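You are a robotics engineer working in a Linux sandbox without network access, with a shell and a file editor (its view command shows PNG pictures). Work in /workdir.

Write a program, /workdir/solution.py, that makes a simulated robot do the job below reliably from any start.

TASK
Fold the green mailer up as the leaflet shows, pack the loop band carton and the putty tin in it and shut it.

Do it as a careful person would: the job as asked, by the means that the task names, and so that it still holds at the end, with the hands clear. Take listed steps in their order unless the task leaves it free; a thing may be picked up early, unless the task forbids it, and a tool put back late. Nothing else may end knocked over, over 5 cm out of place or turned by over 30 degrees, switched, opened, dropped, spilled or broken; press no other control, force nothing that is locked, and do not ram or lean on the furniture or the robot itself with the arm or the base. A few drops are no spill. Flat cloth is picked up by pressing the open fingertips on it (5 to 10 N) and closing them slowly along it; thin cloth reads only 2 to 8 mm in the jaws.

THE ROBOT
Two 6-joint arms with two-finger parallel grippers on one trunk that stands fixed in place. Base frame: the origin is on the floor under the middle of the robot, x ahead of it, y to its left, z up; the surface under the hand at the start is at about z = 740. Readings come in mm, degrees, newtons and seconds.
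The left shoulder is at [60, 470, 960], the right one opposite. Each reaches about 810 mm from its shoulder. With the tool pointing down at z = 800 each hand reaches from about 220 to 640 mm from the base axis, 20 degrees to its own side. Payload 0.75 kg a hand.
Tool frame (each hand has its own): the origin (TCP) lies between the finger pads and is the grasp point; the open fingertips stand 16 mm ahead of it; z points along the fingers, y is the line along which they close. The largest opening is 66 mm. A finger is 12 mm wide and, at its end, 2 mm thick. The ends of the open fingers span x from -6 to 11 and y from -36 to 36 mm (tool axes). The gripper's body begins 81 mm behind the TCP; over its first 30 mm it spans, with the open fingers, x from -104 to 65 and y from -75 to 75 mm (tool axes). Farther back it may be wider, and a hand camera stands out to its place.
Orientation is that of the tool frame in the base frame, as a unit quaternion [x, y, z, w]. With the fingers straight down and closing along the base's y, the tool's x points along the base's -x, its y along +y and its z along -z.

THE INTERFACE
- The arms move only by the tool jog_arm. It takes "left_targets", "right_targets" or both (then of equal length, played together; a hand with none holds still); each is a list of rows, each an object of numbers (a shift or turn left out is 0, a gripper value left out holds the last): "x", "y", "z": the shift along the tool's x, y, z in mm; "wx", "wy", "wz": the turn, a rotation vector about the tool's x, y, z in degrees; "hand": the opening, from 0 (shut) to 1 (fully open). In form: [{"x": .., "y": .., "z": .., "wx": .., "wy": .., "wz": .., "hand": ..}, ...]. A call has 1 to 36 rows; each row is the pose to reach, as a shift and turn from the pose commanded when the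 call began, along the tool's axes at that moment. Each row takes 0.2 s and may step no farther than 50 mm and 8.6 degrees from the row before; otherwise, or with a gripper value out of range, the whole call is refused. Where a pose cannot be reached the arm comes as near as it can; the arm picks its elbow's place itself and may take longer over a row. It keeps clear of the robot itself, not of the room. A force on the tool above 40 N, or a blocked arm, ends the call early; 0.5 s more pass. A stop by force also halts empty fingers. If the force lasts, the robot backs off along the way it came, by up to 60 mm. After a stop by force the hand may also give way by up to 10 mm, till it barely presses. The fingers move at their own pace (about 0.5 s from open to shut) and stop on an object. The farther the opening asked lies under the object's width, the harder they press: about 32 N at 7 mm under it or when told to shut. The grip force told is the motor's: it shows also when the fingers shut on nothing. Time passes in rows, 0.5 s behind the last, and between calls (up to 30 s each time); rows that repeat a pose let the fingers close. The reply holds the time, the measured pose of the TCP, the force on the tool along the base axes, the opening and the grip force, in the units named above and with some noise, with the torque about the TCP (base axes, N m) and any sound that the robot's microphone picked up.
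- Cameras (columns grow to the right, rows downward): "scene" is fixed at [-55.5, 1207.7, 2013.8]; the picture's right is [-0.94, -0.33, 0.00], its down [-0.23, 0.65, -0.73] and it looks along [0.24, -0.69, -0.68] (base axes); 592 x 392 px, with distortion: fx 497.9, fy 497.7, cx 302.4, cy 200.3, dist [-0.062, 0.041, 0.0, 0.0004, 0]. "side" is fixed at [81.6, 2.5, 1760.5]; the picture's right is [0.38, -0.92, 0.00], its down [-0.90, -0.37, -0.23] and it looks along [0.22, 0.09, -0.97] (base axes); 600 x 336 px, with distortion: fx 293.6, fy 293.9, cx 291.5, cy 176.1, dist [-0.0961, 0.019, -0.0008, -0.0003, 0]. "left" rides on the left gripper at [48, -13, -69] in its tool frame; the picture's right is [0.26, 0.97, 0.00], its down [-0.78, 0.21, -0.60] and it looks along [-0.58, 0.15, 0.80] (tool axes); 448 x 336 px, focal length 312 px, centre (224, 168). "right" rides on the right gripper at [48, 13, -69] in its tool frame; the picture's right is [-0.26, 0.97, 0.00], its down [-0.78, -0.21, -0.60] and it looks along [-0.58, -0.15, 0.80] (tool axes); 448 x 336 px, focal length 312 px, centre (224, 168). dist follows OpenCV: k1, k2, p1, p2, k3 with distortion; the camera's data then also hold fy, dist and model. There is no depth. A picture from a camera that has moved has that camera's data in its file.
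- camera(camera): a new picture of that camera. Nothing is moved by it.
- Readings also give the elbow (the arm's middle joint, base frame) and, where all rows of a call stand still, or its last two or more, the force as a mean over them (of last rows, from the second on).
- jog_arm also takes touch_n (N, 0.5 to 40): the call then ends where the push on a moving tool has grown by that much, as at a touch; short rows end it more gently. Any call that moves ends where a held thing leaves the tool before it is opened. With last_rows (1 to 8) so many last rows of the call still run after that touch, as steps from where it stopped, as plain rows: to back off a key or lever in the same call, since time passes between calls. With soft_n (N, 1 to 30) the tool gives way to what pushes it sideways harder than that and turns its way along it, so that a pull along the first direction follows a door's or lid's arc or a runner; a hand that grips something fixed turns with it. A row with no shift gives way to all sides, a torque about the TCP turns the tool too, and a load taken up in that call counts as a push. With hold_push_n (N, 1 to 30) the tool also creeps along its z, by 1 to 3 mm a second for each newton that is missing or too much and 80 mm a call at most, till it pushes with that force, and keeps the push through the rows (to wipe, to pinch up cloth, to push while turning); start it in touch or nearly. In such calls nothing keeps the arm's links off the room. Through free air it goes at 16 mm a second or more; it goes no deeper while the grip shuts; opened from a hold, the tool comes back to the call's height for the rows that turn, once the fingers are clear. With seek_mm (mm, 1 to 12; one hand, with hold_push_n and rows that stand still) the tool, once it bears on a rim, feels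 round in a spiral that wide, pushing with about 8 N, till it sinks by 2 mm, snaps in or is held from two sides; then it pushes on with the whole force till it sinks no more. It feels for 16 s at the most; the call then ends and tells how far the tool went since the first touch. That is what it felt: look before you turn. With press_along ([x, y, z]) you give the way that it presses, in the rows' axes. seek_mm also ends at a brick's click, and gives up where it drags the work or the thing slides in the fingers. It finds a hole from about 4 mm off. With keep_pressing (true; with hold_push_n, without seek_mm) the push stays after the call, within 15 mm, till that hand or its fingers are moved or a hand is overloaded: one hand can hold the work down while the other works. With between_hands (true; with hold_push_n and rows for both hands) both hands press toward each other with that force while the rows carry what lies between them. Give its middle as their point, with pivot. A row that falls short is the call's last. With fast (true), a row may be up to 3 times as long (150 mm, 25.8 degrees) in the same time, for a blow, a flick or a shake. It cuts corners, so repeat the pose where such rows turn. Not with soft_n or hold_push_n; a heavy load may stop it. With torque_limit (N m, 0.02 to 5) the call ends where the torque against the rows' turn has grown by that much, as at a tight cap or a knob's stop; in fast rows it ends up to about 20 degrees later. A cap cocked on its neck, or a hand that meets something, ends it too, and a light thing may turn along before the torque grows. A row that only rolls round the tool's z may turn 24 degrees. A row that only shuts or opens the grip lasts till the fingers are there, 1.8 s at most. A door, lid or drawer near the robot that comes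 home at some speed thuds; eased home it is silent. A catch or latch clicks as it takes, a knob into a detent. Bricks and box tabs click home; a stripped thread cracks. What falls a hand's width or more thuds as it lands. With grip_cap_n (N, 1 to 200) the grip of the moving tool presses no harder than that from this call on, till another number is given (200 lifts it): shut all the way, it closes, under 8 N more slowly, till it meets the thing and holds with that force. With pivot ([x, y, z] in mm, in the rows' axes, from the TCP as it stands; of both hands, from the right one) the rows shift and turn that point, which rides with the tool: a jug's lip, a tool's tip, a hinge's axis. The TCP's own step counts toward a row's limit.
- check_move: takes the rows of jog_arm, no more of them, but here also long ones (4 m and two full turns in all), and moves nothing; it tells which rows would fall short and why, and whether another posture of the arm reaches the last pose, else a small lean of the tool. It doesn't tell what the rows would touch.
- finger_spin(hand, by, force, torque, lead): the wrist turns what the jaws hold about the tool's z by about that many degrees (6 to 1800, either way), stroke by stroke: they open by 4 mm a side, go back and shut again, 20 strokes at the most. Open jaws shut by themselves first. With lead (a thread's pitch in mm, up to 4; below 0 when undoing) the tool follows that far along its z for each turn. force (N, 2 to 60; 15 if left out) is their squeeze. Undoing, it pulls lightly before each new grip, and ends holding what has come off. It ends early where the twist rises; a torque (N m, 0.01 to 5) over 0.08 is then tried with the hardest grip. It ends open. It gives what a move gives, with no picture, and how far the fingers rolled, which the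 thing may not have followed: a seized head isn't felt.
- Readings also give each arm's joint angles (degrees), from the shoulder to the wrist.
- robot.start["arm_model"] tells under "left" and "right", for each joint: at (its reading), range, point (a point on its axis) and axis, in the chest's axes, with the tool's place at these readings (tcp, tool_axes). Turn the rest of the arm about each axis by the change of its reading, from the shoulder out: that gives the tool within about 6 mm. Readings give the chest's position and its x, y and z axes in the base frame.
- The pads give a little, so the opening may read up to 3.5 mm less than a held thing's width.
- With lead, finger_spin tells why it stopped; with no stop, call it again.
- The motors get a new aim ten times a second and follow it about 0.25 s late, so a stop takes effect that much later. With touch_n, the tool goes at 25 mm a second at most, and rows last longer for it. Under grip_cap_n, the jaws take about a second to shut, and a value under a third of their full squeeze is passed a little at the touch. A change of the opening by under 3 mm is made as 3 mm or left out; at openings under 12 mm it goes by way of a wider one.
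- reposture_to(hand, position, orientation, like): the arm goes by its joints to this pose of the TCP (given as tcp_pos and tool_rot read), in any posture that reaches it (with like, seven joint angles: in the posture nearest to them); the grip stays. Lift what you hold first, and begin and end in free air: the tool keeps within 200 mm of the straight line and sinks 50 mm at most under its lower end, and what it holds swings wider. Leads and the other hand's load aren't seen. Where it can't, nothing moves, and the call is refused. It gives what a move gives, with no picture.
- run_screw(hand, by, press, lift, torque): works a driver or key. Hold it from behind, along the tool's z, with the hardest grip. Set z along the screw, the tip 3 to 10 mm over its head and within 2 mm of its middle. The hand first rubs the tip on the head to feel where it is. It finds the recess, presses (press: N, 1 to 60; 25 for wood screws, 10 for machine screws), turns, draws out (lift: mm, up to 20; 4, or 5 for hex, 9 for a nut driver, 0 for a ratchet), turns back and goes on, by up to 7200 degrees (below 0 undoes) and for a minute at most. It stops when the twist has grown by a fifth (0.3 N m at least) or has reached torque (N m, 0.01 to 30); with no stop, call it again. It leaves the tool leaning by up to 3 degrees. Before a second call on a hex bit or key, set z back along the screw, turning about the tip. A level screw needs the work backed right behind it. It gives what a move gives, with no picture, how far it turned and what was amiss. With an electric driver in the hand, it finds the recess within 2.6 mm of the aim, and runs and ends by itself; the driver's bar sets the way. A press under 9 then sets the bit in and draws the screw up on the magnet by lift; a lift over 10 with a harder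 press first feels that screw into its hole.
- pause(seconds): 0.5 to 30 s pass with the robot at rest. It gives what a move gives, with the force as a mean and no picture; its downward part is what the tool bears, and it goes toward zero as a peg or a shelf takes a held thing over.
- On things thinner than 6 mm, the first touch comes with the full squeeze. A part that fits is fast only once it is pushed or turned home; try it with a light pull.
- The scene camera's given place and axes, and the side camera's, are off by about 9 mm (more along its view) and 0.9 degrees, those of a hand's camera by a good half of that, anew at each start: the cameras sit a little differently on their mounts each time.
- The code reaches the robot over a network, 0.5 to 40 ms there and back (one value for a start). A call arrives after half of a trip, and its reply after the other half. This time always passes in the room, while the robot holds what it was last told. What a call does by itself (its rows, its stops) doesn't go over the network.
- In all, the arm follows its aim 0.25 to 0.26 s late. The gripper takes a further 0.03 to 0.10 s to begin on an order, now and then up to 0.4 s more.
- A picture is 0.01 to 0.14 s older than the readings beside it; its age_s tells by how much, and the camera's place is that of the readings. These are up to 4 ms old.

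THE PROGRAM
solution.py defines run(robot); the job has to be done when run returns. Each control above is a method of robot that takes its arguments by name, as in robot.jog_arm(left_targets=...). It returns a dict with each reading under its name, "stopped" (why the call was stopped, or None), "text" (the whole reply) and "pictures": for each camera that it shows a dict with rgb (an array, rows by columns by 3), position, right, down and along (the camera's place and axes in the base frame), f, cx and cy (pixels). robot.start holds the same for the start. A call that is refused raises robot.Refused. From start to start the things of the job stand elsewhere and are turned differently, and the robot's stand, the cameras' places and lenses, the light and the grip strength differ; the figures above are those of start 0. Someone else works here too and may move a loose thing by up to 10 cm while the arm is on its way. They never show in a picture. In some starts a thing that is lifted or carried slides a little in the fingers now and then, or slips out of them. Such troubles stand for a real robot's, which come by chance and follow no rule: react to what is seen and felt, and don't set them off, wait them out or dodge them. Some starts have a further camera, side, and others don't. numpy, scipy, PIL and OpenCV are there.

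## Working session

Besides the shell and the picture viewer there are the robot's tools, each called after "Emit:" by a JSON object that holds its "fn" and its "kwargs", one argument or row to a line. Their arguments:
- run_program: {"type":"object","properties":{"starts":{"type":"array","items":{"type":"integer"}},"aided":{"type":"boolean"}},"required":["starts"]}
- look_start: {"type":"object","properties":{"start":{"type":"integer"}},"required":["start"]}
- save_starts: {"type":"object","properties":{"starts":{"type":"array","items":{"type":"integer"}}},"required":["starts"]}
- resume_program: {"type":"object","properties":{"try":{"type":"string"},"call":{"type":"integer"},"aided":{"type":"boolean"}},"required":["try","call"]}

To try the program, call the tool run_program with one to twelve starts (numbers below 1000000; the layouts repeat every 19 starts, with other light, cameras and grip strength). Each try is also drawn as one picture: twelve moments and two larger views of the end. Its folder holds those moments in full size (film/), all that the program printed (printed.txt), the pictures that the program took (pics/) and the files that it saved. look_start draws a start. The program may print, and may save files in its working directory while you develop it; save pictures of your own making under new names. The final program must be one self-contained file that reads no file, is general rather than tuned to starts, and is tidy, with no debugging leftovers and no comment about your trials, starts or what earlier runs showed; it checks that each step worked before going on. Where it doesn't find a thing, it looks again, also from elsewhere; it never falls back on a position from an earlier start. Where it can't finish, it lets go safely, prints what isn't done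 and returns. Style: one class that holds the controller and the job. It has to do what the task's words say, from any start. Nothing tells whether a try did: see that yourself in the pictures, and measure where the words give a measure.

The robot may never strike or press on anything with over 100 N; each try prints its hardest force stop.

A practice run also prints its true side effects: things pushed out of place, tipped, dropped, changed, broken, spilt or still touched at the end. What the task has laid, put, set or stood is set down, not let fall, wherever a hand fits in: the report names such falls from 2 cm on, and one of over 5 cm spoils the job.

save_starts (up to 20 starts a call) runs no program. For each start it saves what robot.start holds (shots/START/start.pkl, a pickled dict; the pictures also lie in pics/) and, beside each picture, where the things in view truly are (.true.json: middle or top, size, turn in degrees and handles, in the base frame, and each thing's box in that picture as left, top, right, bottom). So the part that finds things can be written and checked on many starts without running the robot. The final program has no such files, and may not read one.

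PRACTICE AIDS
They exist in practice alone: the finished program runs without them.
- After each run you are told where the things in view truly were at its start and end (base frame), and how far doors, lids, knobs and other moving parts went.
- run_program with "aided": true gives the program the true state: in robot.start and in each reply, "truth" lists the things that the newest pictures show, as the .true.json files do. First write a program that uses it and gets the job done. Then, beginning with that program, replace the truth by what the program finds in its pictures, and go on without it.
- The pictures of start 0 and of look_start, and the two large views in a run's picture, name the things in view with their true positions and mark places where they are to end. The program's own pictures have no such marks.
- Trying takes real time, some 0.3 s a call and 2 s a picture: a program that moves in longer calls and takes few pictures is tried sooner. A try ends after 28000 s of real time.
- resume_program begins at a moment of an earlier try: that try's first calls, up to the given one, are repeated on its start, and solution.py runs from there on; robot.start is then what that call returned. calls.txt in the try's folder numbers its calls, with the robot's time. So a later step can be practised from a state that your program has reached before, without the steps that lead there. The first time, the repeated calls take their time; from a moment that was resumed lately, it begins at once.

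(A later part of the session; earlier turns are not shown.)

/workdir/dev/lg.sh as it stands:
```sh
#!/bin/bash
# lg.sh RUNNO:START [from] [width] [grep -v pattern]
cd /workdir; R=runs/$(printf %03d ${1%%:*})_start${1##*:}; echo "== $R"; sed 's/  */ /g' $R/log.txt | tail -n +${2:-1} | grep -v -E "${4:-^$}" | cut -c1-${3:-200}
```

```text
truly, parts that move: green mailer left front ear turns from 90 (shut) to 0 (open) degrees: -0 at the start, -56.7 to 141.1 on the way, 83.3 at the end; green mailer left wall top turns from 90 (shut) to 0 (open) degrees: 0 at the start, -0.1 to 0 on the way, -0.1 at the end; green mailer left outer wall turns from 90 (shut) to 0 (open) degrees: 0 at the start, -0.1 to 0.7 on the way, 0.2 at the end; green mailer left inner wall turns from 90 (shut) to 0 (open) degrees: 0 at the start, -0.1 to 0 on the way, -0.1 at the end; green mailer left back ear turns from 90 (shut) to 0 (open) degrees: 0 at the start, -67.5 to 138.9 on the way, 81.6 at the end; green mailer front wall turns from 90 (shut) to 0 (open) degrees: 0 at the start, 0 to 154.3 on the way, 86.4 at the end; green mailer right outer wall turns from 90 (shut) to 0 (open) degrees: 0 at the start, -0.1 to 90.5 on the way, 51 at the end; green mailer right wall top turns from 90 (shut) to 0 (open) degrees: 0 at the start, 0 to 51.3 on the way, 29.2 at the end

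start 6: the program ran to its end; ended at 808 s after 364 calls; force stops 0; side effects: none; picture: runs/066_start6/film.png
truly, at the start (base frame, mm): green mailer middle [314.0, 20.0, 741.0], turned -114.0 degrees; loop band carton middle [304.0, 412.0, 749.0], turned 12.0 degrees; green mailer inside top [317.0, 18.0, 743.0], turned -114.0 degrees; putty tin middle [384.0, -285.0, 749.0], turned -138.0 degrees; green mailer left wall top middle [381.0, 170.0, 741.0], turned to 0.0 degrees (shut 90.0, open 0.0); green mailer left inner wall middle [395.0, 201.0, 741.0], turned to 0.0 degrees (shut 90.0, open 0.0); green mailer left outer wall middle [367.0, 138.0, 741.0], turned to 0.0 degrees (shut 90.0, open 0.0); green mailer left front ear middle [280.0, 169.0, 741.0], turned to -0.0 degrees (shut 90.0, open 0.0); green mailer left back ear middle [448.0, 93.0, 741.0], turned to 0.0 degrees (shut 90.0, open 0.0); green mailer front wall middle [229.0, 58.0, 741.0], turned to 0.0 degrees (shut 90.0, open 0.0); green mailer back wall middle [399.0, -19.0, 741.0], turned to -0.0 degrees (shut 90.0, open 0.0); green mailer left lid wing middle [528.0, 44.0, 741.0], turned to 0.0 degrees (shut 90.0, open 0.0); green mailer right outer wall middle [260.0, -99.0, 741.0], turned to 0.0 degrees (shut 90.0, open 0.0); green mailer right wall top middle [246.0, -131.0, 741.0], turned to 0.0 degrees (shut 90.0, open 0.0); green mailer right back ear middle [347.0, -130.0, 741.0], turned to 0.0 degrees (shut 90.0, open 0.0); green mailer right inner wall middle [232.0, -162.0, 741.0], turned to 0.0 degrees (shut 90.0, open 0.0)
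truly, at the end (base frame, mm): green mailer middle [410.0, -1.0, 741.0], turned -91.0 degrees; loop band carton middle [420.0, 37.0, 752.0], turned 180.0 degrees; green mailer inside top [414.0, -1.0, 743.0], turned -91.0 degrees; putty tin middle [399.0, -35.0, 752.0], turned -140.0 degrees; thumb nut middle [460.0, 475.0, 747.0], turned 180.0 degrees; cover rail middle [430.0, 604.0, 744.0], turned 0.0 degrees; green mailer right wall top middle [408.0, -96.0, 805.0], turned to 89.8 degrees (shut 90.0, open 0.0); green mailer left wall top middle [412.0, 94.0, 805.0], turned to 89.9 degrees (shut 90.0, open 0.0); cover rail middle [430.0, 660.0, 744.0], turned 0.0 degrees; green mailer right front ear middle [374.0, -95.0, 772.0], turned to 89.5 degrees (shut 90.0, open 0.0); green mailer right outer wall middle [408.0, -99.0, 773.0], turned to 89.6 degrees (shut 90.0, open 0.0); green mailer left front ear middle [377.0, 95.0, 772.0], turned to 89.5 degrees (shut 90.0, open 0.0); green mailer left outer wall middle [412.0, 98.0, 773.0], turned to 89.6 degrees (shut 90.0, open 0.0); green mailer right inner wall middle [408.0, -92.0, 774.0], turned to 89.6 degrees (shut 90.0, open 0.0); green mailer right lid wing middle [409.0, -88.0, 779.0], turned to 89.0 degrees (shut 90.0, open 0.0); green mailer left inner wall middle [412.0, 91.0, 774.0], turned to 89.4 degrees (shut 90.0, open 0.0)
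truly, parts that move: green mailer left wall top turns from 90 (shut) to 0 (open) degrees: 0 at the start, 0 to 91.5 on the way, 89.9 at the end; green mailer left inner wall turns from 90 (shut) to 0 (open) degrees: 0 at the start, 0 to 111.4 on the way, 89.4 at the end; green mailer left outer wall turns from 90 (shut) to 0 (open) degrees: 0 at the start, -0.3 to 90.4 on the way, 89.6 at the end; green mailer left front ear turns from 90 (shut) to 0 (open) degrees: -0 at the start, -67.5 to 141.6 on the way, 89.5 at the end; green mailer left back ear turns from 90 (shut) to 0 (open) degrees: 0 at the start, -62.8 to 142.3 on the way, 89.6 at the end; green mailer front wall turns from 90 (shut) to 0 (open) degrees: 0 at the start, 0 to 157.7 on the way, 89.3 at the end; green mailer back wall turns from 90 (shut) to 0 (open) degrees: -0 at the start, -0 to 157.4 on the way, 91.1 at the end; green mailer left lid wing turns from 90 (shut) to 0 (open) degrees: 0 at the start, -26.8 to 93.1 on the way, 89 at the end

start 8: the program ran to its end; ended at 812 s after 384 calls; force stops 0; side effects: none; picture: runs/066_start8/film.png
truly, at the start (base frame, mm): green mailer middle [327.0, 32.0, 741.0], turned -64.0 degrees; loop band carton middle [442.0, 305.0, 749.0], turned 152.0 degrees; green mailer inside top [330.0, 34.0, 743.0], turned -64.0 degrees; putty tin middle [386.0, -280.0, 749.0], turned 50.0 degrees; green mailer left back ear middle [355.0, 182.0, 741.0], turned to 0.0 degrees (shut 90.0, open 0.0); green mailer left lid wing middle [445.0, 213.0, 741.0], turned to 0.0 degrees (shut 90.0, open 0.0); green mailer back wall middle [410.0, 73.0, 741.0], turned to -0.0 degrees (shut 90.0, open 0.0); green mailer left outer wall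 middle [270.0, 149.0, 741.0], turned to 0.0 degrees (shut 90.0, open 0.0); green mailer left wall top middle [254.0, 181.0, 741.0], turned to 0.0 degrees (shut 90.0, open 0.0); green mailer lid middle [492.0, 113.0, 741.0], turned to -0.0 degrees (shut 90.0, open 0.0); green mailer right front ear middle [298.0, -118.0, 741.0], turned to -0.0 degrees (shut 90.0, open 0.0); green mailer left inner wall middle [239.0, 211.0, 741.0], turned to 0.0 degrees (shut 90.0, open 0.0); green mailer right wall top middle [399.0, -116.0, 741.0], turned to 0.0 degrees (shut 90.0, open 0.0); green mailer right outer wall middle [383.0, -85.0, 741.0], turned to 0.0 degrees (shut 90.0, open 0.0); green mailer right inner wall middle [414.0, -147.0, 741.0], turned to 0.0 degrees (shut 90.0, open 0.0); green mailer tuck flap middle [571.0, 151.0, 741.0], turned to -0.0 degrees (shut 90.0, open 0.0)
truly, at the end (base frame, mm): green mailer middle [405.0, -1.0, 741.0], turned -90.0 degrees; loop band carton middle [301.0, 362.0, 749.0], turned 180.0 degrees; green mailer inside top [409.0, -1.0, 743.0], turned -90.0 degrees; putty tin middle [596.0, -262.0, 749.0], turned 51.0 degrees; thumb nut middle [450.0, 425.0, 747.0], turned 180.0 degrees; thumb nut middle [450.0, 485.0, 747.0], turned 180.0 degrees; thumb nut middle [510.0, 425.0, 747.0], turned 180.0 degrees; thumb nut middle [510.0, 485.0, 747.0], turned 180.0 degrees; cover rail middle [480.0, 554.0, 744.0], turned 0.0 degrees; green mailer right inner wall middle [404.0, -160.0, 784.0], turned to 65.1 degrees (shut 90.0, open 0.0); green mailer left inner wall middle [406.0, 198.0, 742.0], turned to -0.0 degrees (shut 90.0, open 0.0); green mailer right wall top middle [404.0, -164.0, 752.0], turned to 29.4 degrees (shut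 90.0, open 0.0); green mailer left wall top middle [406.0, 164.0, 742.0], turned to -0.1 degrees (shut 90.0, open 0.0); cover rail middle [480.0, 610.0, 744.0], turned 0.0 degrees; green mailer right front ear middle [360.0, -115.0, 773.0], turned to 44.0 degrees (shut 90.0, open 0.0); green mailer right outer wall middle [404.0, -130.0, 746.0], turned to 7.7 degrees (shut 90.0, open 0.0)
truly, parts that move: green mailer left back ear turns from 90 (shut) to 0 (open) degrees: 0 at the start, -68 to 140.2 on the way, 68.4 at the end; green mailer left lid wing turns from 90 (shut) to 0 (open) degrees: 0 at the start, -28.5 to 45.3 on the way, -6.5 at the end; green mailer back wall turns from 90 (shut) to 0 (open) degrees: -0 at the start, -0 to 159.1 on the way, 33.1 at the end; green mailer left outer wall turns from 90 (shut) to 0 (open) degrees: 0 at the start, 0 to 0.7 on the way, 0.3 at the end; green mailer left wall top turns from 90 (shut) to 0 (open) degrees: 0 at the start, -0.1 to 0 on the way, -0.1 at the end; green mailer lid turns from 90 (shut) to 0 (open) degrees: -0 at the start, -3.9 to 87.7 on the way, 47.3 at the end; green mailer right front ear turns from 90 (shut) to 0 (open) degrees: -0 at the start, -45.6 to 140 on the way, 44 at the end; green mailer left inner wall turns from 90 (shut) to 0 (open) degrees: 0 at the start, 0 to 0 on the way, -0 at the end

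start 10: the program ran to its end; ended at 851 s after 392 calls; force stops 0; side effects: none; picture: runs/066_start10/film.png
truly, at the start (base frame, mm): green mailer middle [308.0, -12.0, 741.0], turned -76.0 degrees; loop band carton middle [435.0, 308.0, 749.0], turned 94.0 degrees; green mailer inside top [312.0, -12.0, 743.0], turned -76.0 degrees; putty tin middle [603.0, -268.0, 749.0], turned 78.0 degrees; green mailer right outer wall middle [339.0, -139.0, 741.0], turned to 0.0 degrees (shut 90.0, open 0.0); green mailer right wall top middle [347.0, -173.0, 741.0], turned to 0.0 degrees (shut 90.0, open 0.0); green mailer right inner wall middle [356.0, -206.0, 741.0], turned to 0.0 degrees (shut 90.0, open 0.0); green mailer right front ear middle [248.0, -153.0, 741.0], turned to -0.0 degrees (shut 90.0, open 0.0); green mailer left wall top middle [269.0, 148.0, 741.0], turned to 0.0 degrees (shut 90.0, open 0.0); green mailer left inner wall middle [261.0, 181.0, 741.0], turned to 0.0 degrees (shut 90.0, open 0.0); green mailer left outer wall middle [277.0, 114.0, 741.0], turned to 0.0 degrees (shut 90.0, open 0.0); green mailer left back ear middle [368.0, 128.0, 741.0], turned to 0.0 degrees (shut 90.0, open 0.0); green mailer right back ear middle [426.0, -109.0, 741.0], turned to 0.0 degrees (shut 90.0, open 0.0); green mailer front wall middle [218.0, -35.0, 741.0], turned to 0.0 degrees (shut 90.0, open 0.0); green mailer left front ear middle [190.0, 85.0, 741.0], turned to -0.0 degrees (shut 90.0, open 0.0); green mailer left lid wing middle [462.0, 139.0, 741.0], turned to 0.0 degrees (shut 90.0, open 0.0)
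truly, at the end (base frame, mm): green mailer middle [404.0, -1.0, 741.0], turned -90.0 degrees; loop band carton middle [404.0, 34.0, 752.0], turned 0.0 degrees; green mailer inside top [408.0, -1.0, 743.0], turned -90.0 degrees; putty tin middle [393.0, -37.0, 752.0], turned 81.0 degrees; thumb nut middle [450.0, 425.0, 747.0], turned 180.0 degrees; thumb nut middle [450.0, 485.0, 747.0], turned 180.0 degrees; thumb nut middle [510.0, 425.0, 747.0], turned 180.0 degrees; thumb nut middle [510.0, 485.0, 747.0], turned 180.0 degrees; cover rail middle [480.0, 554.0, 744.0], turned 0.0 degrees; cover rail middle [480.0, 610.0, 744.0], turned 0.0 degrees; green mailer right wall top middle [403.0, -97.0, 805.0], turned to 89.4 degrees (shut 90.0, open 0.0); green mailer left wall top middle [404.0, 94.0, 805.0], turned to 88.6 degrees (shut 90.0, open 0.0); green mailer right front ear middle [369.0, -96.0, 772.0], turned to 89.5 degrees (shut 90.0, open 0.0); green mailer right outer wall middle [403.0, -100.0, 773.0], turned to 89.6 degrees (shut 90.0, open 0.0); green mailer left front ear middle [370.0, 94.0, 772.0], turned to 89.5 degrees (shut 90.0, open 0.0); green mailer left outer wall middle [404.0, 97.0, 773.0], turned to 89.6 degrees (shut 90.0, open 0.0)
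truly, parts that move: green mailer right outer wall turns from 90 (shut) to 0 (open) degrees: 0 at the start, -0.1 to 90.4 on the way, 89.6 at the end; green mailer right wall top turns from 90 (shut) to 0 (open) degrees: 0 at the start, 0 to 94.6 on the way, 89.4 at the end; green mailer right inner wall turns from 90 (shut) to 0 (open) degrees: 0 at the start, 0 to 111.7 on the way, 90 at the end; green mailer right front ear turns from 90 (shut) to 0 (open) degrees: -0 at the start, -52.5 to 142 on the way, 89.5 at the end; green mailer left wall top turns from 90 (shut) to 0 (open) degrees: 0 at the start, 0 to 93.6 on the way, 88.6 at the end; green mailer left inner wall turns from 90 (shut) to 0 (open) degrees: 0 at the start, 0 to 110 on the way, 90.8 at the end; green mailer left outer wall turns from 90 (shut) to 0 (open) degrees: 0 at the start, 0 to 90.4 on the way, 89.6 at the end; green mailer left back ear turns from 90 (shut) to 0 (open) degrees: 0 at the start, -68.4 to 140.4 on the way, 89.6 at the end

start 12: the program ran to its end; ended at 840 s after 388 calls; force stops 0; side effects: none; picture: runs/066_start12/film.png
truly, at the start (base frame, mm): green mailer middle [305.0, -42.0, 741.0], turned -105.0 degrees; loop band carton middle [244.0, 296.0, 749.0], turned -20.0 degrees; green mailer inside top [309.0, -43.0, 743.0], turned -105.0 degrees; putty tin middle [368.0, -322.0, 749.0], turned -139.0 degrees; green mailer right back ear middle [362.0, -184.0, 741.0], turned to 0.0 degrees (shut 90.0, open 0.0); green mailer right lid wing middle [455.0, -197.0, 741.0], turned to 0.0 degrees (shut 90.0, open 0.0); green mailer right wall top middle [262.0, -201.0, 741.0], turned to 0.0 degrees (shut 90.0, open 0.0); green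 mailer right outer wall middle [271.0, -167.0, 741.0], turned to 0.0 degrees (shut 90.0, open 0.0); green mailer right inner wall middle [253.0, -234.0, 741.0], turned to 0.0 degrees (shut 90.0, open 0.0); green mailer left front ear middle [249.0, 100.0, 741.0], turned to -0.0 degrees (shut 90.0, open 0.0); green mailer left outer wall middle [339.0, 84.0, 741.0], turned to 0.0 degrees (shut 90.0, open 0.0); green mailer back wall middle [395.0, -66.0, 741.0], turned to -0.0 degrees (shut 90.0, open 0.0); green mailer left wall top middle [348.0, 117.0, 741.0], turned to 0.0 degrees (shut 90.0, open 0.0); green mailer front wall middle [216.0, -18.0, 741.0], turned to 0.0 degrees (shut 90.0, open 0.0); green mailer lid middle [483.0, -90.0, 741.0], turned to -0.0 degrees (shut 90.0, open 0.0); green mailer left inner wall middle [357.0, 150.0, 741.0], turned to 0.0 degrees (shut 90.0, open 0.0)
truly, at the end (base frame, mm): green mailer middle [407.0, -3.0, 741.0], turned -91.0 degrees; loop band carton middle [417.0, 34.0, 752.0], turned 179.0 degrees; green mailer inside top [411.0, -3.0, 743.0], turned -91.0 degrees; putty tin middle [397.0, -38.0, 752.0], turned -111.0 degrees; thumb nut middle [400.0, 425.0, 747.0], turned -180.0 degrees; thumb nut middle [400.0, 485.0, 747.0], turned -180.0 degrees; thumb nut middle [460.0, 425.0, 747.0], turned -180.0 degrees; thumb nut middle [460.0, 485.0, 747.0], turned -180.0 degrees; cover rail middle [430.0, 554.0, 744.0], turned 0.0 degrees; cover rail middle [430.0, 610.0, 744.0], turned 0.0 degrees; green mailer right wall top middle [405.0, -98.0, 805.0], turned to 90.3 degrees (shut 90.0, open 0.0); green mailer left wall top middle [409.0, 92.0, 805.0], turned to 90.1 degrees (shut 90.0, open 0.0); green mailer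 right outer wall middle [405.0, -101.0, 773.0], turned to 89.6 degrees (shut 90.0, open 0.0); green mailer right front ear middle [371.0, -97.0, 772.0], turned to 89.5 degrees (shut 90.0, open 0.0); green mailer right inner wall middle [406.0, -94.0, 773.0], turned to 89.2 degrees (shut 90.0, open 0.0); green mailer right lid wing middle [406.0, -90.0, 779.0], turned to 88.9 degrees (shut 90.0, open 0.0)
truly, parts that move: green mailer right back ear turns from 90 (shut) to 0 (open) degrees: 0 at the start, -64.1 to 146.3 on the way, 89.6 at the end; green mailer right lid wing turns from 90 (shut) to 0 (open) degrees: 0 at the start, -1.3 to 93.4 on the way, 88.9 at the end; green mailer right wall top turns from 90 (shut) to 0 (open) degrees: 0 at the start, 0 to 93.3 on the way, 90.3 at the end; green mailer right outer wall turns from 90 (shut) to 0 (open) degrees: 0 at the start, -0.1 to 90.4 on the way, 89.6 at the end; green mailer right inner wall turns from 90 (shut) to 0 (open) degrees: 0 at the start, 0 to 110.7 on the way, 89.2 at the end; green mailer left front ear turns from 90 (shut) to 0 (open) degrees: -0 at the start, -48.2 to 142 on the way, 89.5 at the end; green mailer left outer wall turns from 90 (shut) to 0 (open) degrees: 0 at the start, 0 to 90.4 on the way, 89.6 at the end; green mailer back wall turns from 90 (shut) to 0 (open) degrees: -0 at the start, -0 to 157.8 on the way, 91.1 at the end

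start 13: the program ran to its end; ended at 714 s after 340 calls; force stops 1, the hardest at 45 N; side effects: none; picture: runs/066_start13/film.png
truly, at the start (base frame, mm): green mailer middle [306.0, 11.0, 741.0], turned -74.0 degrees; loop band carton middle [222.0, 337.0, 749.0], turned -33.0 degrees; green mailer inside top [310.0, 12.0, 743.0], turned -74.0 degrees; putty tin middle [533.0, -242.0, 749.0], turned -162.0 degrees; green mailer left wall top middle [260.0, 170.0, 741.0], turned to 0.0 degrees (shut 90.0, open 0.0); green mailer left outer wall middle [269.0, 136.0, 741.0], turned to 0.0 degrees (shut 90.0, open 0.0); green mailer left back ear middle [360.0, 154.0, 741.0], turned to 0.0 degrees (shut 90.0, open 0.0); green mailer left inner wall middle [250.0, 202.0, 741.0], turned to 0.0 degrees (shut 90.0, open 0.0); green mailer left front ear middle [184.0, 103.0, 741.0], turned to -0.0 degrees (shut 90.0, open 0.0); green mailer left lid wing middle [453.0, 169.0, 741.0], turned to 0.0 degrees (shut 90.0, open 0.0); green mailer back wall middle [395.0, 37.0, 741.0], turned to -0.0 degrees (shut 90.0, open 0.0); green mailer front wall middle [217.0, -15.0, 741.0], turned to 0.0 degrees (shut 90.0, open 0.0); green mailer lid middle [483.0, 63.0, 741.0], turned to -0.0 degrees (shut 90.0, open 0.0); green mailer tuck flap middle [567.0, 87.0, 741.0], turned to -0.0 degrees (shut 90.0, open 0.0); green mailer right back ear middle [428.0, -81.0, 741.0], turned to 0.0 degrees (shut 90.0, open 0.0); green mailer right outer wall middle [342.0, -114.0, 741.0], turned to 0.0 degrees (shut 90.0, open 0.0)
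truly, at the end (base frame, mm): green mailer middle [409.0, 17.0, 741.0], turned -87.0 degrees; loop band carton middle [281.0, 424.0, 749.0], turned 1.0 degrees; green mailer inside top [413.0, 18.0, 743.0], turned -87.0 degrees; putty tin middle [591.0, -308.0, 749.0], turned -162.0 degrees; thumb nut middle [400.0, 475.0, 747.0], turned 180.0 degrees; thumb nut middle [460.0, 475.0, 747.0], turned 180.0 degrees; thumb nut middle [460.0, 535.0, 747.0], turned 180.0 degrees; green mailer left inner wall middle [399.0, 216.0, 742.0], turned to -0.0 degrees (shut 90.0, open 0.0); green mailer left lid wing middle [452.0, 130.0, 846.0], turned to -8.5 degrees (shut 90.0, open 0.0); cover rail middle [430.0, 604.0, 744.0], turned 0.0 degrees; green mailer right inner wall middle [418.0, -153.0, 777.0], turned to 58.8 degrees (shut 90.0, open 0.0); green mailer left wall top middle [400.0, 182.0, 742.0], turned to 0.0 degrees (shut 90.0, open 0.0); green mailer right wall top middle [418.0, -147.0, 744.0], turned to 24.4 degrees (shut 90.0, open 0.0); green mailer left outer wall middle [402.0, 147.0, 742.0], turned to 0.1 degrees (shut 90.0, open 0.0); green mailer left front ear middle [367.0, 113.0, 774.0], turned to 84.9 degrees (shut 90.0, open 0.0); green mailer right front ear middle [364.0, -105.0, 773.0], turned to 26.4 degrees (shut 90.0, open 0.0)
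truly, parts that move: green mailer left wall top turns from 90 (shut) to 0 (open) degrees: 0 at the start, 0 to 0 on the way, 0 at the end; green mailer left outer wall turns from 90 (shut) to 0 (open) degrees: 0 at the start, -0.2 to 7.6 on the way, 0.1 at the end; green mailer left back ear turns from 90 (shut) to 0 (open) degrees: 0 at the start, -66.9 to 146.3 on the way, 70 at the end; green mailer left inner wall turns from 90 (shut) to 0 (open) degrees: 0 at the start, 0 to 0 on the way, -0 at the end; green mailer left front ear turns from 90 (shut) to 0 (open) degrees: -0 at the start, -59.4 to 143.8 on the way, 84.9 at the end; green mailer left lid wing turns from 90 (shut) to 0 (open) degrees: 0 at the start, -29.5 to 45 on the way, -8.5 at the end; green mailer back wall turns from 90 (shut) to 0 (open) degrees: -0 at the start, -0 to 158.7 on the way, 78.3 at the end; green mailer front wall turns from 90 (shut) to 0 (open) degrees: 0 at the start, 0 to 155.2 on the way, 85.3 at the end

start 15: the program ran to its end; ended at 258 s after 168 calls; force stops 0; side effects: none; picture: runs/066_start15/film.png
truly, at the start (base frame, mm): green mailer middle [256.0, 21.0, 741.0], turned -109.0 degrees; loop band carton middle [217.0, 363.0, 749.0], turned -98.0 degrees; green mailer inside top [260.0, 20.0, 743.0], turned -109.0 degrees; putty tin middle [345.0, -275.0, 749.0], turned -106.0 degrees; green mailer right lid wing middle [396.0, -143.0, 741.0], turned to 0.0 degrees (shut 90.0, open 0.0); green mailer right back ear middle [303.0, -124.0, 741.0], turned to 0.0 degrees (shut 90.0, open 0.0); green mailer lid middle [431.0, -38.0, 741.0], turned to -0.0 degrees (shut 90.0, open 0.0); green mailer back wall middle [344.0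, -9.0, 741.0], turned to -0.0 degrees (shut 90.0, open 0.0); green mailer tuck flap middle [514.0, -66.0, 741.0], turned to -0.0 degrees (shut 90.0, open 0.0); green mailer right outer wall middle [214.0, -102.0, 741.0], turned to 0.0 degrees (shut 90.0, open 0.0); green mailer right wall top middle [203.0, -135.0, 741.0], turned to 0.0 degrees (shut 90.0, open 0.0); green mailer right inner wall middle [192.0, -167.0, 741.0], turned to 0.0 degrees (shut 90.0, open 0.0); green mailer left outer wall middle [298.0, 144.0, 741.0], turned to 0.0 degrees (shut 90.0, open 0.0); green mailer left lid wing middle [467.0, 66.0, 741.0], turned to 0.0 degrees (shut 90.0, open 0.0); green mailer left wall top middle [309.0, 177.0, 741.0], turned to 0.0 degrees (shut 90.0, open 0.0); green mailer left inner wall middle [320.0, 210.0, 741.0], turned to 0.0 degrees (shut 90.0, open 0.0)
truly, at the end (base frame, mm): green mailer middle [256.0, 21.0, 741.0], turned -109.0 degrees; loop band carton middle [217.0, 363.0, 749.0], turned -98.0 degrees; green mailer inside top [260.0, 20.0, 743.0], turned -109.0 degrees; putty tin middle [345.0, -275.0, 749.0], turned -106.0 degrees; thumb nut middle [400.0, 425.0, 747.0], turned 180.0 degrees; thumb nut middle [400.0, 485.0, 747.0], turned 180.0 degrees; thumb nut middle [460.0, 425.0, 747.0], turned 180.0 degrees; thumb nut middle [460.0, 485.0, 747.0], turned 180.0 degrees; cover rail middle [430.0, 554.0, 744.0], turned 0.0 degrees; green mailer left inner wall middle [320.0, 210.0, 741.0], turned to 0.0 degrees (shut 90.0, open 0.0); green mailer left wall top middle [309.0, 177.0, 741.0], turned to 0.0 degrees (shut 90.0, open 0.0); cover rail middle [430.0, 610.0, 744.0], turned 0.0 degrees; green mailer left outer wall middle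 [298.0, 144.0, 741.0], turned to 0.0 degrees (shut 90.0, open 0.0); green mailer right lid wing middle [396.0, -143.0, 741.0], turned to 0.0 degrees (shut 90.0, open 0.0); green mailer left front ear middle [208.0, 166.0, 741.0], turned to -0.0 degrees (shut 90.0, open 0.0); green mailer right inner wall middle [192.0, -167.0, 741.0], turned to 0.0 degrees (shut 90.0, open 0.0)
truly, parts that move: green mailer right lid wing turns from 90 (shut) to 0 (open) degrees: 0 at the start, 0 to 0 on the way, 0 at the end; green mailer right back ear turns from 90 (shut) to 0 (open) degrees: 0 at the start, 0 to 0 on the way, 0 at the end; green mailer lid turns from 90 (shut) to 0 (open) degrees: -0 at the start, -0 to -0 on the way, -0 at the end; green mailer back wall turns from 90 (shut) to 0 (open) degrees: -0 at the start, -0 to -0 on the way, -0 at the end; green mailer tuck flap turns from 90 (shut) to 0 (open) degrees: -0 at the start, -0 to -0 on the way, -0 at the end; green mailer right outer wall turns from 90 (shut) to 0 (open) degrees: 0 at the start, 0 to 0 on the way, 0 at the end; green mailer right wall top turns from 90 (shut) to 0 (open) degrees: 0 at the start, 0 to 0 on the way, 0 at the end; green mailer right inner wall turns from 90 (shut) to 0 (open) degrees: 0 at the start, 0 to 0 on the way, 0 at the end

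start 16: the program ran to its end; ended at 836 s after 377 calls; force stops 0; side effects: none; picture: runs/066_start16/film.png
truly, at the start (base frame, mm): green mailer middle [311.0, -11.0, 741.0], turned -88.0 degrees; loop band carton middle [234.0, 358.0, 749.0], turned -5.0 degrees; green mailer inside top [315.0, -11.0, 743.0], turned -88.0 degrees; putty tin middle [430.0, -255.0, 749.0], turned 87.0 degrees; green mailer right outer wall middle [314.0, -141.0, 741.0], turned to 0.0 degrees (shut 90.0, open 0.0); green mailer right back ear middle [406.0, -131.0, 741.0], turned to 0.0 degrees (shut 90.0, open 0.0); green mailer right wall top middle [315.0, -176.0, 741.0], turned to 0.0 degrees (shut 90.0, open 0.0); green mailer back wall middle [404.0, -8.0, 741.0], turned to -0.0 degrees (shut 90.0, open 0.0); green mailer right inner wall middle [316.0, -210.0, 741.0], turned to 0.0 degrees (shut 90.0, open 0.0); green mailer right front ear middle [222.0, -136.0, 741.0], turned to -0.0 degrees (shut 90.0, open 0.0); green mailer front wall middle [218.0, -13.0, 741.0], turned to 0.0 degrees (shut 90.0, open 0.0); green mailer left outer wall middle [307.0, 119.0, 741.0], turned to 0.0 degrees (shut 90.0, open 0.0); green mailer left wall top middle [306.0, 154.0, 741.0], turned to 0.0 degrees (shut 90.0, open 0.0); green mailer left back ear middle [399.0, 114.0, 741.0], turned to 0.0 degrees (shut 90.0, open 0.0); green mailer left inner wall middle [305.0, 188.0, 741.0], turned to 0.0 degrees (shut 90.0, open 0.0); green mailer right lid wing middle [499.0, -116.0, 741.0], turned to 0.0 degrees (shut 90.0, open 0.0)
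truly, at the end (base frame, mm): green mailer middle [412.0, -5.0, 741.0], turned -90.0 degrees; loop band carton middle [420.0, 31.0, 752.0], turned -178.0 degrees; green mailer inside top [416.0, -6.0, 743.0], turned -90.0 degrees; putty tin middle [402.0, -41.0, 752.0], turned 86.0 degrees; thumb nut middle [400.0, 425.0, 747.0], turned 180.0 degrees; thumb nut middle [400.0, 485.0, 747.0], turned 180.0 degrees; thumb nut middle [460.0, 425.0, 747.0], turned 180.0 degrees; thumb nut middle [460.0, 485.0, 747.0], turned 180.0 degrees; cover rail middle [430.0, 554.0, 744.0], turned 0.0 degrees; cover rail middle [430.0, 610.0, 744.0], turned 0.0 degrees; green mailer right wall top middle [411.0, -101.0, 804.0], turned to 93.5 degrees (shut 90.0, open 0.0); green mailer left wall top middle [412.0, 90.0, 804.0], turned to 90.6 degrees (shut 90.0, open 0.0); green mailer right front ear middle [377.0, -100.0, 772.0], turned to 89.5 degrees (shut 90.0, open 0.0); green mailer right outer wall middle [411.0, -104.0, 773.0], turned to 89.6 degrees (shut 90.0, open 0.0); green mailer left front ear middle [378.0, 90.0, 772.0], turned to 89.5 degrees (shut 90.0, open 0.0); green mailer left outer wall middle [412.0, 93.0, 773.0], turned to 89.6 degrees (shut 90.0, open 0.0)
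truly, parts that move: green mailer right outer wall turns from 90 (shut) to 0 (open) degrees: 0 at the start, 0 to 90.4 on the way, 89.6 at the end; green mailer right back ear turns from 90 (shut) to 0 (open) degrees: 0 at the start, -67.9 to 151.1 on the way, 89.6 at the end; green mailer right wall top turns from 90 (shut) to 0 (open) degrees: 0 at the start, 0 to 93.7 on the way, 93.5 at the end; green mailer back wall turns from 90 (shut) to 0 (open) degrees: -0 at the start, -0 to 159 on the way, 90.8 at the end; green mailer right inner wall turns from 90 (shut) to 0 (open) degrees: 0 at the start, 0 to 110.3 on the way, 86 at the end; green mailer right front ear turns from 90 (shut) to 0 (open) degrees: -0 at the start, -52.6 to 140.4 on the way, 89.5 at the end; green mailer front wall turns from 90 (shut) to 0 (open) degrees: 0 at the start, 0 to 153.1 on the way, 89.4 at the end; green mailer left outer wall turns from 90 (shut) to 0 (open) degrees: 0 at the start, -0.1 to 90.4 on the way, 89.6 at the end

start 17: the program ran to its end; ended at 258 s after 168 calls; force stops 0; side effects: none; picture: runs/066_start17/film.png
truly, at the start (base frame, mm): green mailer middle [337.0, 22.0, 741.0], turned -129.0 degrees; loop band carton middle [335.0, 343.0, 749.0], turned -140.0 degrees; green mailer inside top [341.0, 20.0, 743.0], turned -129.0 degrees; putty tin middle [423.0, -277.0, 749.0], turned -29.0 degrees; green mailer left front ear middle [343.0, 175.0, 741.0], turned to -0.0 degrees (shut 90.0, open 0.0); green mailer front wall middle [265.0, 80.0, 741.0], turned to 0.0 degrees (shut 90.0, open 0.0); green mailer right outer wall middle [256.0, -79.0, 741.0], turned to 0.0 degrees (shut 90.0, open 0.0); green mailer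 left outer wall middle [419.0, 124.0, 741.0], turned to 0.0 degrees (shut 90.0, open 0.0); green mailer right wall top middle [234.0, -106.0, 741.0], turned to 0.0 degrees (shut 90.0, open 0.0); green mailer right inner wall middle [213.0, -133.0, 741.0], turned to 0.0 degrees (shut 90.0, open 0.0); green mailer right back ear middle [332.0, -131.0, 741.0], turned to 0.0 degrees (shut 90.0, open 0.0); green mailer left wall top middle [441.0, 151.0, 741.0], turned to 0.0 degrees (shut 90.0, open 0.0); green mailer left inner wall middle [462.0, 177.0, 741.0], turned to 0.0 degrees (shut 90.0, open 0.0); green mailer right front ear middle [189.0, -16.0, 741.0], turned to -0.0 degrees (shut 90.0, open 0.0); green mailer back wall middle [410.0, -36.0, 741.0], turned to -0.0 degrees (shut 90.0, open 0.0); green mailer left back ear middle [486.0, 60.0, 741.0], turned to 0.0 degrees (shut 90.0, open 0.0)
truly, at the end (base frame, mm): green mailer middle [337.0, 22.0, 741.0], turned -129.0 degrees; loop band carton middle [335.0, 343.0, 749.0], turned -140.0 degrees; green mailer inside top [341.0, 20.0, 743.0], turned -129.0 degrees; putty tin middle [423.0, -277.0, 749.0], turned -29.0 degrees; thumb nut middle [450.0, 475.0, 747.0], turned 180.0 degrees; thumb nut middle [450.0, 535.0, 747.0], turned 180.0 degrees; thumb nut middle [510.0, 475.0, 747.0], turned 180.0 degrees; thumb nut middle [510.0, 535.0, 747.0], turned 180.0 degrees; green mailer left front ear middle [343.0, 175.0, 741.0], turned to -0.0 degrees (shut 90.0, open 0.0); green mailer right lid wing middle [413.0, -180.0, 741.0], turned to 0.0 degrees (shut 90.0, open 0.0); cover rail middle [480.0, 604.0, 744.0], turned 0.0 degrees; green mailer left inner wall middle [462.0, 177.0, 741.0], turned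 to 0.0 degrees (shut 90.0, open 0.0); green mailer left wall top middle [441.0, 151.0, 741.0], turned to 0.0 degrees (shut 90.0, open 0.0); green mailer right back ear middle [332.0, -131.0, 741.0], turned to 0.0 degrees (shut 90.0, open 0.0); green mailer left outer wall middle [419.0, 124.0, 741.0], turned to 0.0 degrees (shut 90.0, open 0.0); cover rail middle [480.0, 660.0, 744.0], turned 0.0 degrees
truly, parts that move: green mailer left front ear turns from 90 (shut) to 0 (open) degrees: -0 at the start, -0 to -0 on the way, -0 at the end; green mailer front wall turns from 90 (shut) to 0 (open) degrees: 0 at the start, 0 to 0 on the way, 0 at the end; green mailer right outer wall turns from 90 (shut) to 0 (open) degrees: 0 at the start, 0 to 0 on the way, 0 at the end; green mailer left outer wall turns from 90 (shut) to 0 (open) degrees: 0 at the start, 0 to 0 on the way, 0 at the end; green mailer right wall top turns from 90 (shut) to 0 (open) degrees: 0 at the start, 0 to 0 on the way, 0 at the end; green mailer right inner wall turns from 90 (shut) to 0 (open) degrees: 0 at the start, 0 to 0 on the way, 0 at the end; green mailer right back ear turns from 90 (shut) to 0 (open) degrees: 0 at the start, 0 to 0 on the way, 0 at the end; green mailer left wall top turns from 90 (shut) to 0 (open) degrees: 0 at the start, 0 to 0 on the way, 0 at the end

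start 18: the program ran to its end; ended at 705 s after 348 calls; force stops 3, the hardest at 40 N; side effects: none; picture: runs/066_start18/film.png
truly, at the start (base frame, mm): green mailer middle [324.0, -86.0, 741.0], turned -78.0 degrees; loop band carton middle [348.0, 343.0, 749.0], turned 99.0 degrees; green mailer inside top [327.0, -85.0, 743.0], turned -78.0 degrees; putty tin middle [562.0, -261.0, 749.0], turned -169.0 degrees; green mailer left inner wall middle [282.0, 109.0, 741.0], turned to 0.0 degrees (shut 90.0, open 0.0); green mailer left wall top middle [289.0, 76.0, 741.0], turned to 0.0 degrees (shut 90.0, open 0.0); green mailer right outer wall middle [350.0, -213.0, 741.0], turned to 0.0 degrees (shut 90.0, open 0.0); green mailer left outer wall middle [297.0, 42.0, 741.0], turned to 0.0 degrees (shut 90.0, open 0.0); green mailer left back ear middle [388.0, 53.0, 741.0], turned to 0.0 degrees (shut 90.0, open 0.0); green mailer front wall middle [233.0, -105.0, 741.0], turned to 0.0 degrees (shut 90.0, open 0.0); green mailer right front ear middle [259.0, -224.0, 741.0], turned to -0.0 degrees (shut 90.0, open 0.0); green mailer back wall middle [415.0, -66.0, 741.0], turned to -0.0 degrees (shut 90.0, open 0.0); green mailer right wall top middle [358.0, -247.0, 741.0], turned to 0.0 degrees (shut 90.0, open 0.0); green mailer right back ear middle [439.0, -186.0, 741.0], turned to 0.0 degrees (shut 90.0, open 0.0); green mailer right inner wall middle [365.0, -280.0, 741.0], turned to 0.0 degrees (shut 90.0, open 0.0); green mailer left front ear middle [209.0, 15.0, 741.0], turned to -0.0 degrees (shut 90.0, open 0.0)
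truly, at the end (base frame, mm): green mailer middle [407.0, -5.0, 741.0], turned -93.0 degrees; loop band carton middle [266.0, 347.0, 749.0], turned -180.0 degrees; green mailer inside top [411.0, -6.0, 743.0], turned -93.0 degrees; putty tin middle [587.0, -262.0, 749.0], turned -168.0 degrees; thumb nut middle [450.0, 375.0, 747.0], turned 180.0 degrees; thumb nut middle [450.0, 435.0, 747.0], turned 180.0 degrees; thumb nut middle [510.0, 375.0, 747.0], turned 180.0 degrees; thumb nut middle [510.0, 435.0, 747.0], turned 180.0 degrees; cover rail middle [480.0, 504.0, 744.0], turned 0.0 degrees; cover rail middle [480.0, 560.0, 744.0], turned 0.0 degrees; green mailer right wall top middle [401.0, -143.0, 794.0], turned to 30.6 degrees (shut 90.0, open 0.0); green mailer left inner wall middle [416.0, 193.0, 742.0], turned to -0.0 degrees (shut 90.0, open 0.0); green mailer right inner wall middle [402.0, -117.0, 814.0], turned to 66.4 degrees (shut 90.0, open 0.0); green mailer right lid wing middle [482.0, -118.0, 849.0], turned to 18.0 degrees (shut 90.0, open 0.0); green mailer left wall top middle [415.0, 159.0, 742.0], turned to -0.1 degrees (shut 90.0, open 0.0); green mailer right outer wall middle [402.0, -123.0, 766.0], turned to 51.4 degrees (shut 90.0, open 0.0)
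truly, parts that move: green mailer left inner wall turns from 90 (shut) to 0 (open) degrees: 0 at the start, 0 to 0 on the way, -0 at the end; green mailer left wall top turns from 90 (shut) to 0 (open) degrees: 0 at the start, -0.1 to 0 on the way, -0.1 at the end; green mailer right outer wall turns from 90 (shut) to 0 (open) degrees: 0 at the start, 0 to 93.2 on the way, 51.4 at the end; green mailer left outer wall turns from 90 (shut) to 0 (open) degrees: 0 at the start, 0 to 0.7 on the way, 0.3 at the end; green mailer left back ear turns from 90 (shut) to 0 (open) degrees: 0 at the start, -67.8 to 142.5 on the way, 83.8 at the end; green mailer front wall turns from 90 (shut) to 0 (open) degrees: 0 at the start, 0 to 156.5 on the way, 87 at the end; green mailer right front ear turns from 90 (shut) to 0 (open) degrees: -0 at the start, -63.8 to 141.2 on the way, 84.6 at the end; green mailer back wall turns from 90 (shut) to 0 (open) degrees: -0 at the start, -0 to 159 on the way, 52 at the end
```

```bash
cd /workdir; for k in 4 15 17; do bash dev/lg.sh 66:$k 1 120 | tr '\n' ';'; echo; done; for k in 2 5 6 8 10 12 13 16 18; do bash dev/lg.sh 66:$k 1 120 | grep -E "traced" | tr '\n' ';'; echo; done
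```

```text
== runs/066_start4;5 blank 278.00,44.00,2.00 0.80;22 traced 6 8 0.35;39 traced 5 8 0.36;47 blank 282.00,40.00,2.00 0.85;64 traced 6 8 0.33;81 traced 5 8 0.34;89 blank 282.00,40.00,2.00 0.85;106 traced 6 8 0.31;123 traced 5 8 0.32;131 blank 282.00,40.00,2.00 0.85;148 traced 6 8 0.35;165 traced 5 8 0.34;165 GAVE UP the flat mailer was not found;
== runs/066_start15;5 blank 254.00,24.00,-18.00 0.76;22 traced 7 8 0.32;39 traced 4 8 0.30;47 blank 254.00,24.00,-20.00 0.81;64 traced 7 8 0.35;81 traced 4 8 0.31;89 blank 254.00,24.00,-20.00 0.81;106 traced 7 8 0.34;123 traced 4 8 0.31;131 blank 254.00,24.00,-20.00 0.81;148 traced 7 8 0.27;165 traced 4 8 0.27;165 GAVE UP the flat mailer was not found;
== runs/066_start17;5 blank 334.00,24.00,-38.00 0.83;22 traced 8 8 0.32;39 traced 5 8 0.30;47 blank 342.00,20.00,-40.00 0.83;64 traced 8 8 0.34;81 traced 5 8 0.32;89 blank 342.00,20.00,-40.00 0.83;106 traced 7 8 0.32;123 traced 5 8 0.32;131 blank 342.00,20.00,-40.00 0.83;148 traced 8 8 0.31;165 traced 5 8 0.28;165 GAVE UP the flat mailer was not found;
22 traced 8 8 0.30;39 traced 8 8 0.36;
22 traced 7 8 0.26;39 traced 7 8 0.32;
22 traced 8 8 0.31;39 traced 7 8 0.31;
22 traced 8 8 0.46;39 traced 8 8 0.45;
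22 traced 7 8 0.36;39 traced 8 8 0.35;
22 traced 8 8 0.36;39 traced 7 8 0.36;
22 traced 8 8 0.35;39 traced 8 8 0.40;
22 traced 8 8 0.36;39 traced 8 8 0.39;
22 traced 8 8 0.38;39 traced 8 8 0.37;
```

```bash
cd /workdir; for k in 5 18; do bash dev/lg.sh 66:$k 1 400 | awk '/SNAP back/{f=1} f' | sed -E 's/ (L)(BE|FE):[-0-9.]+//g; s/\(the readings[^@]*//; s/the force on the tool passed its limit//' | grep -vE "chink|pry |held|crushed" | cut -c1-190 | head -22; done
```

```text
194 SNAP back
216 pried @417,6,741 y-1 t0 BW:88.2 FW:21.7 RBE:-36.8
228 LOC 417,5,-1 d 1.3,-0.7,-0.6 sh 0.89 FW=92(92) LFE=-31(-31) RFE=-32(-31)
228 SNAP front
236 LOC 400,2,1 d 1.5,0.8,-0.4 sh 0.86 
250 LOC 401,-2,-0 d 1.8,0.8,-0.7 sh 0.84 LFE=86(84) LBE=85(82)
255 LOC 401,-1,-0 d 1.7,-0.2,-0.4 sh 0.87 LFE=85(84) LBE=83(82)
255 SNAP ears
262 LOC 401,-1,-1 d 0.7,-0.7,-0.8 sh 0.83 
276 LOC 402,-1,-0 d 0.7,-0.6,-0.4 sh 0.77 RFE=86(84) RBE=90(88)
278 righted @408,4,742 y0 t0 BW:88.3 FW:86.8 LLW:-5.9 RFE:83.6
291 pried @411,7,742 y2 t0 FW:86.8 L:33.5 LLW:-6.6 RFE:83.5 RLW:4.2 ROW:18.1
295 rolled @414,10,741 y3 t0 BW:77.4 FW:87.3 L:26.3 RBE:89.2 RFE:89.5 RIW:103.5 RLW:48.5 ROW:88.9 RWT:41.4
296 pinched @413,9,741 y2 t0 BW:78.4 FW:87.1 L:26.3 RBE:89.4 RFE:89.5 RIW:112.3 RLW:46 ROW:89.3 RWT:38.3
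297 leaned 0 @413,9,741 y2 t0 BW:79.2 FW:87.1 L:26.3 RBE:91 RFE:89.8 RIW:113.3 RLW:46.1 ROW:90.2 RWT:41.9
298 leaned 0 @413,9,741 y2 t0 BW:80.1 FW:87.1 L:25.8 RBE:89.5 RFE:89.5 RIW:114.4 RLW:43.5 ROW:89.5 RWT:47.3
303 seated 0 -3.37,-90.27,68.30 @407,1,741 y-2 t0 FW:85.5 L:99.8 RBE:61.3 RFE:84 RIW:86.9 RLW:-5.6 ROW:39.1 RWT:35.8 TF:8.2
309 LOC 404,-3,-1 d 1.5,0.8,-0.2 sh 0.73 L=1(52) RFE=89(84) RBE=90(71) ROW=42(43) RWT=50(29) RIW=50(68) RLW=0(18)
309 AGAIN the right side is not rolled in
316 LOC 405,-5,-1 d 1.4,-0.2,-0.2 sh 0.65 BW=76(45) L=-1(52) RBE=90(71) RWT=49(29) RIW=49(68) RLW=0(18)
318 righted @410,-1,742 y-1 t0 BW:49.3 FW:87.6 L:51.6 RBE:70.8 RIW:67.9 RLW:17.7
324 right r -2,-94,24 e 4.3,35.9,51.9 F -1,-2,-1 g47 stopped in row 19 (right hand):  at 40 N @410,-1,741 y-1 t0 BW:50.5 FW:87.5 L:51.3 RBE:101.3 RFE:86.9 RIW:72.9 RLW:17.8 ROW:65.7 RWT:29.6
158 SNAP back
173 pried @415,2,741 y-2 t0 BW:88.7 FW:13.5 RBE:-37.1
185 LOC 415,5,-1 d 0.2,0.4,0.1 sh 0.90 FW=93(93) LFE=-35(-35) RFE=-36(-35) RBE=-43(-37)
185 SNAP front
193 LOC 401,-1,0 d 0.6,1.1,0.5 sh 0.83 RBE=-43(-37)
207 LOC 401,-3,-0 d 0.6,0.5,0.0 sh 0.83 LFE=86(84) LBE=86(85) RBE=-43(-37)
212 LOC 401,-3,-0 d 0.3,0.7,0.1 sh 0.89 LFE=85(84) LBE=85(85)
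212 SNAP ears
219 LOC 402,-4,-1 d 1.2,-0.3,-0.4 sh 0.81 RBE=-42(-37)
233 LOC 402,-4,-1 d 0.4,-0.4,-0.2 sh 0.75 RFE=86(84) RBE=89(88)
235 righted @404,-4,742 y-1 t0 BW:87.5 FW:87.5 LLW:-6.4 RFE:83.5
248 pried @407,-2,742 y1 t0 FW:87.4 L:30.6 LLW:-7.6 RFE:83.4 RLW:2.8 ROW:16.9
252 rolled @411,1,741 y2 t0 BW:78.2 FW:87.5 RBE:89.3 RFE:89.5 RIW:105 RLW:51.1 ROW:89 RWT:43.6
253 pinched @409,0,741 y1 t0 BW:79.1 FW:86.9 RBE:89.4 RFE:89.5 RIW:112.5 RLW:47.9 ROW:89.4 RWT:42
254 leaned 0 @409,0,741 y1 t0 BW:79.9 FW:86.8 RBE:90.5 RFE:89.6 RIW:113.8 RLW:47.2 ROW:90 RWT:46.1
255 leaned 0 @409,0,741 y1 t0 BW:80.8 FW:86.8 RBE:89.5 RFE:89.5 RIW:115.1 RLW:44.5 ROW:89.6 RWT:51.8
260 seated 0 -2.16,-89.91,68.28 @405,-6,741 y-2 t0 FW:85.6 L:99.3 RBE:61.4 RFE:83.5 RIW:85 RLW:-5 ROW:37.7 RWT:38 TF:8.5
266 LOC 403,-4,-1 d 0.1,2.0,0.2 sh 0.74 L=-3(52) RFE=89(84) RBE=90(70) ROW=41(42) RWT=53(31) RIW=53(66) RLW=0(18)
266 AGAIN the right side is not rolled in
273 LOC 405,-5,-2 d 0.7,0.6,-0.2 sh 0.64 BW=75(43) L=-5(51) RBE=90(70) RWT=54(31) RIW=53(66) RLW=0(18)
275 righted @406,-6,742 y-2 t0 BW:45.8 FW:87.1 L:51.3 RBE:70.3 RFE:83.5 RLW:17.7
281 right r -2,-94,24 e 5.2,34.2,51.3 F -4,-8,-2 g42 stopped in row 20 (right hand):  at 40 N @407,-6,741 y-2 t0 BW:46.3 FW:85.7 L:50.6 RBE:106.9 RFE:86.2 RIW:67.8 RLW:17.8 ROW:66.1 RWT:35.5
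```

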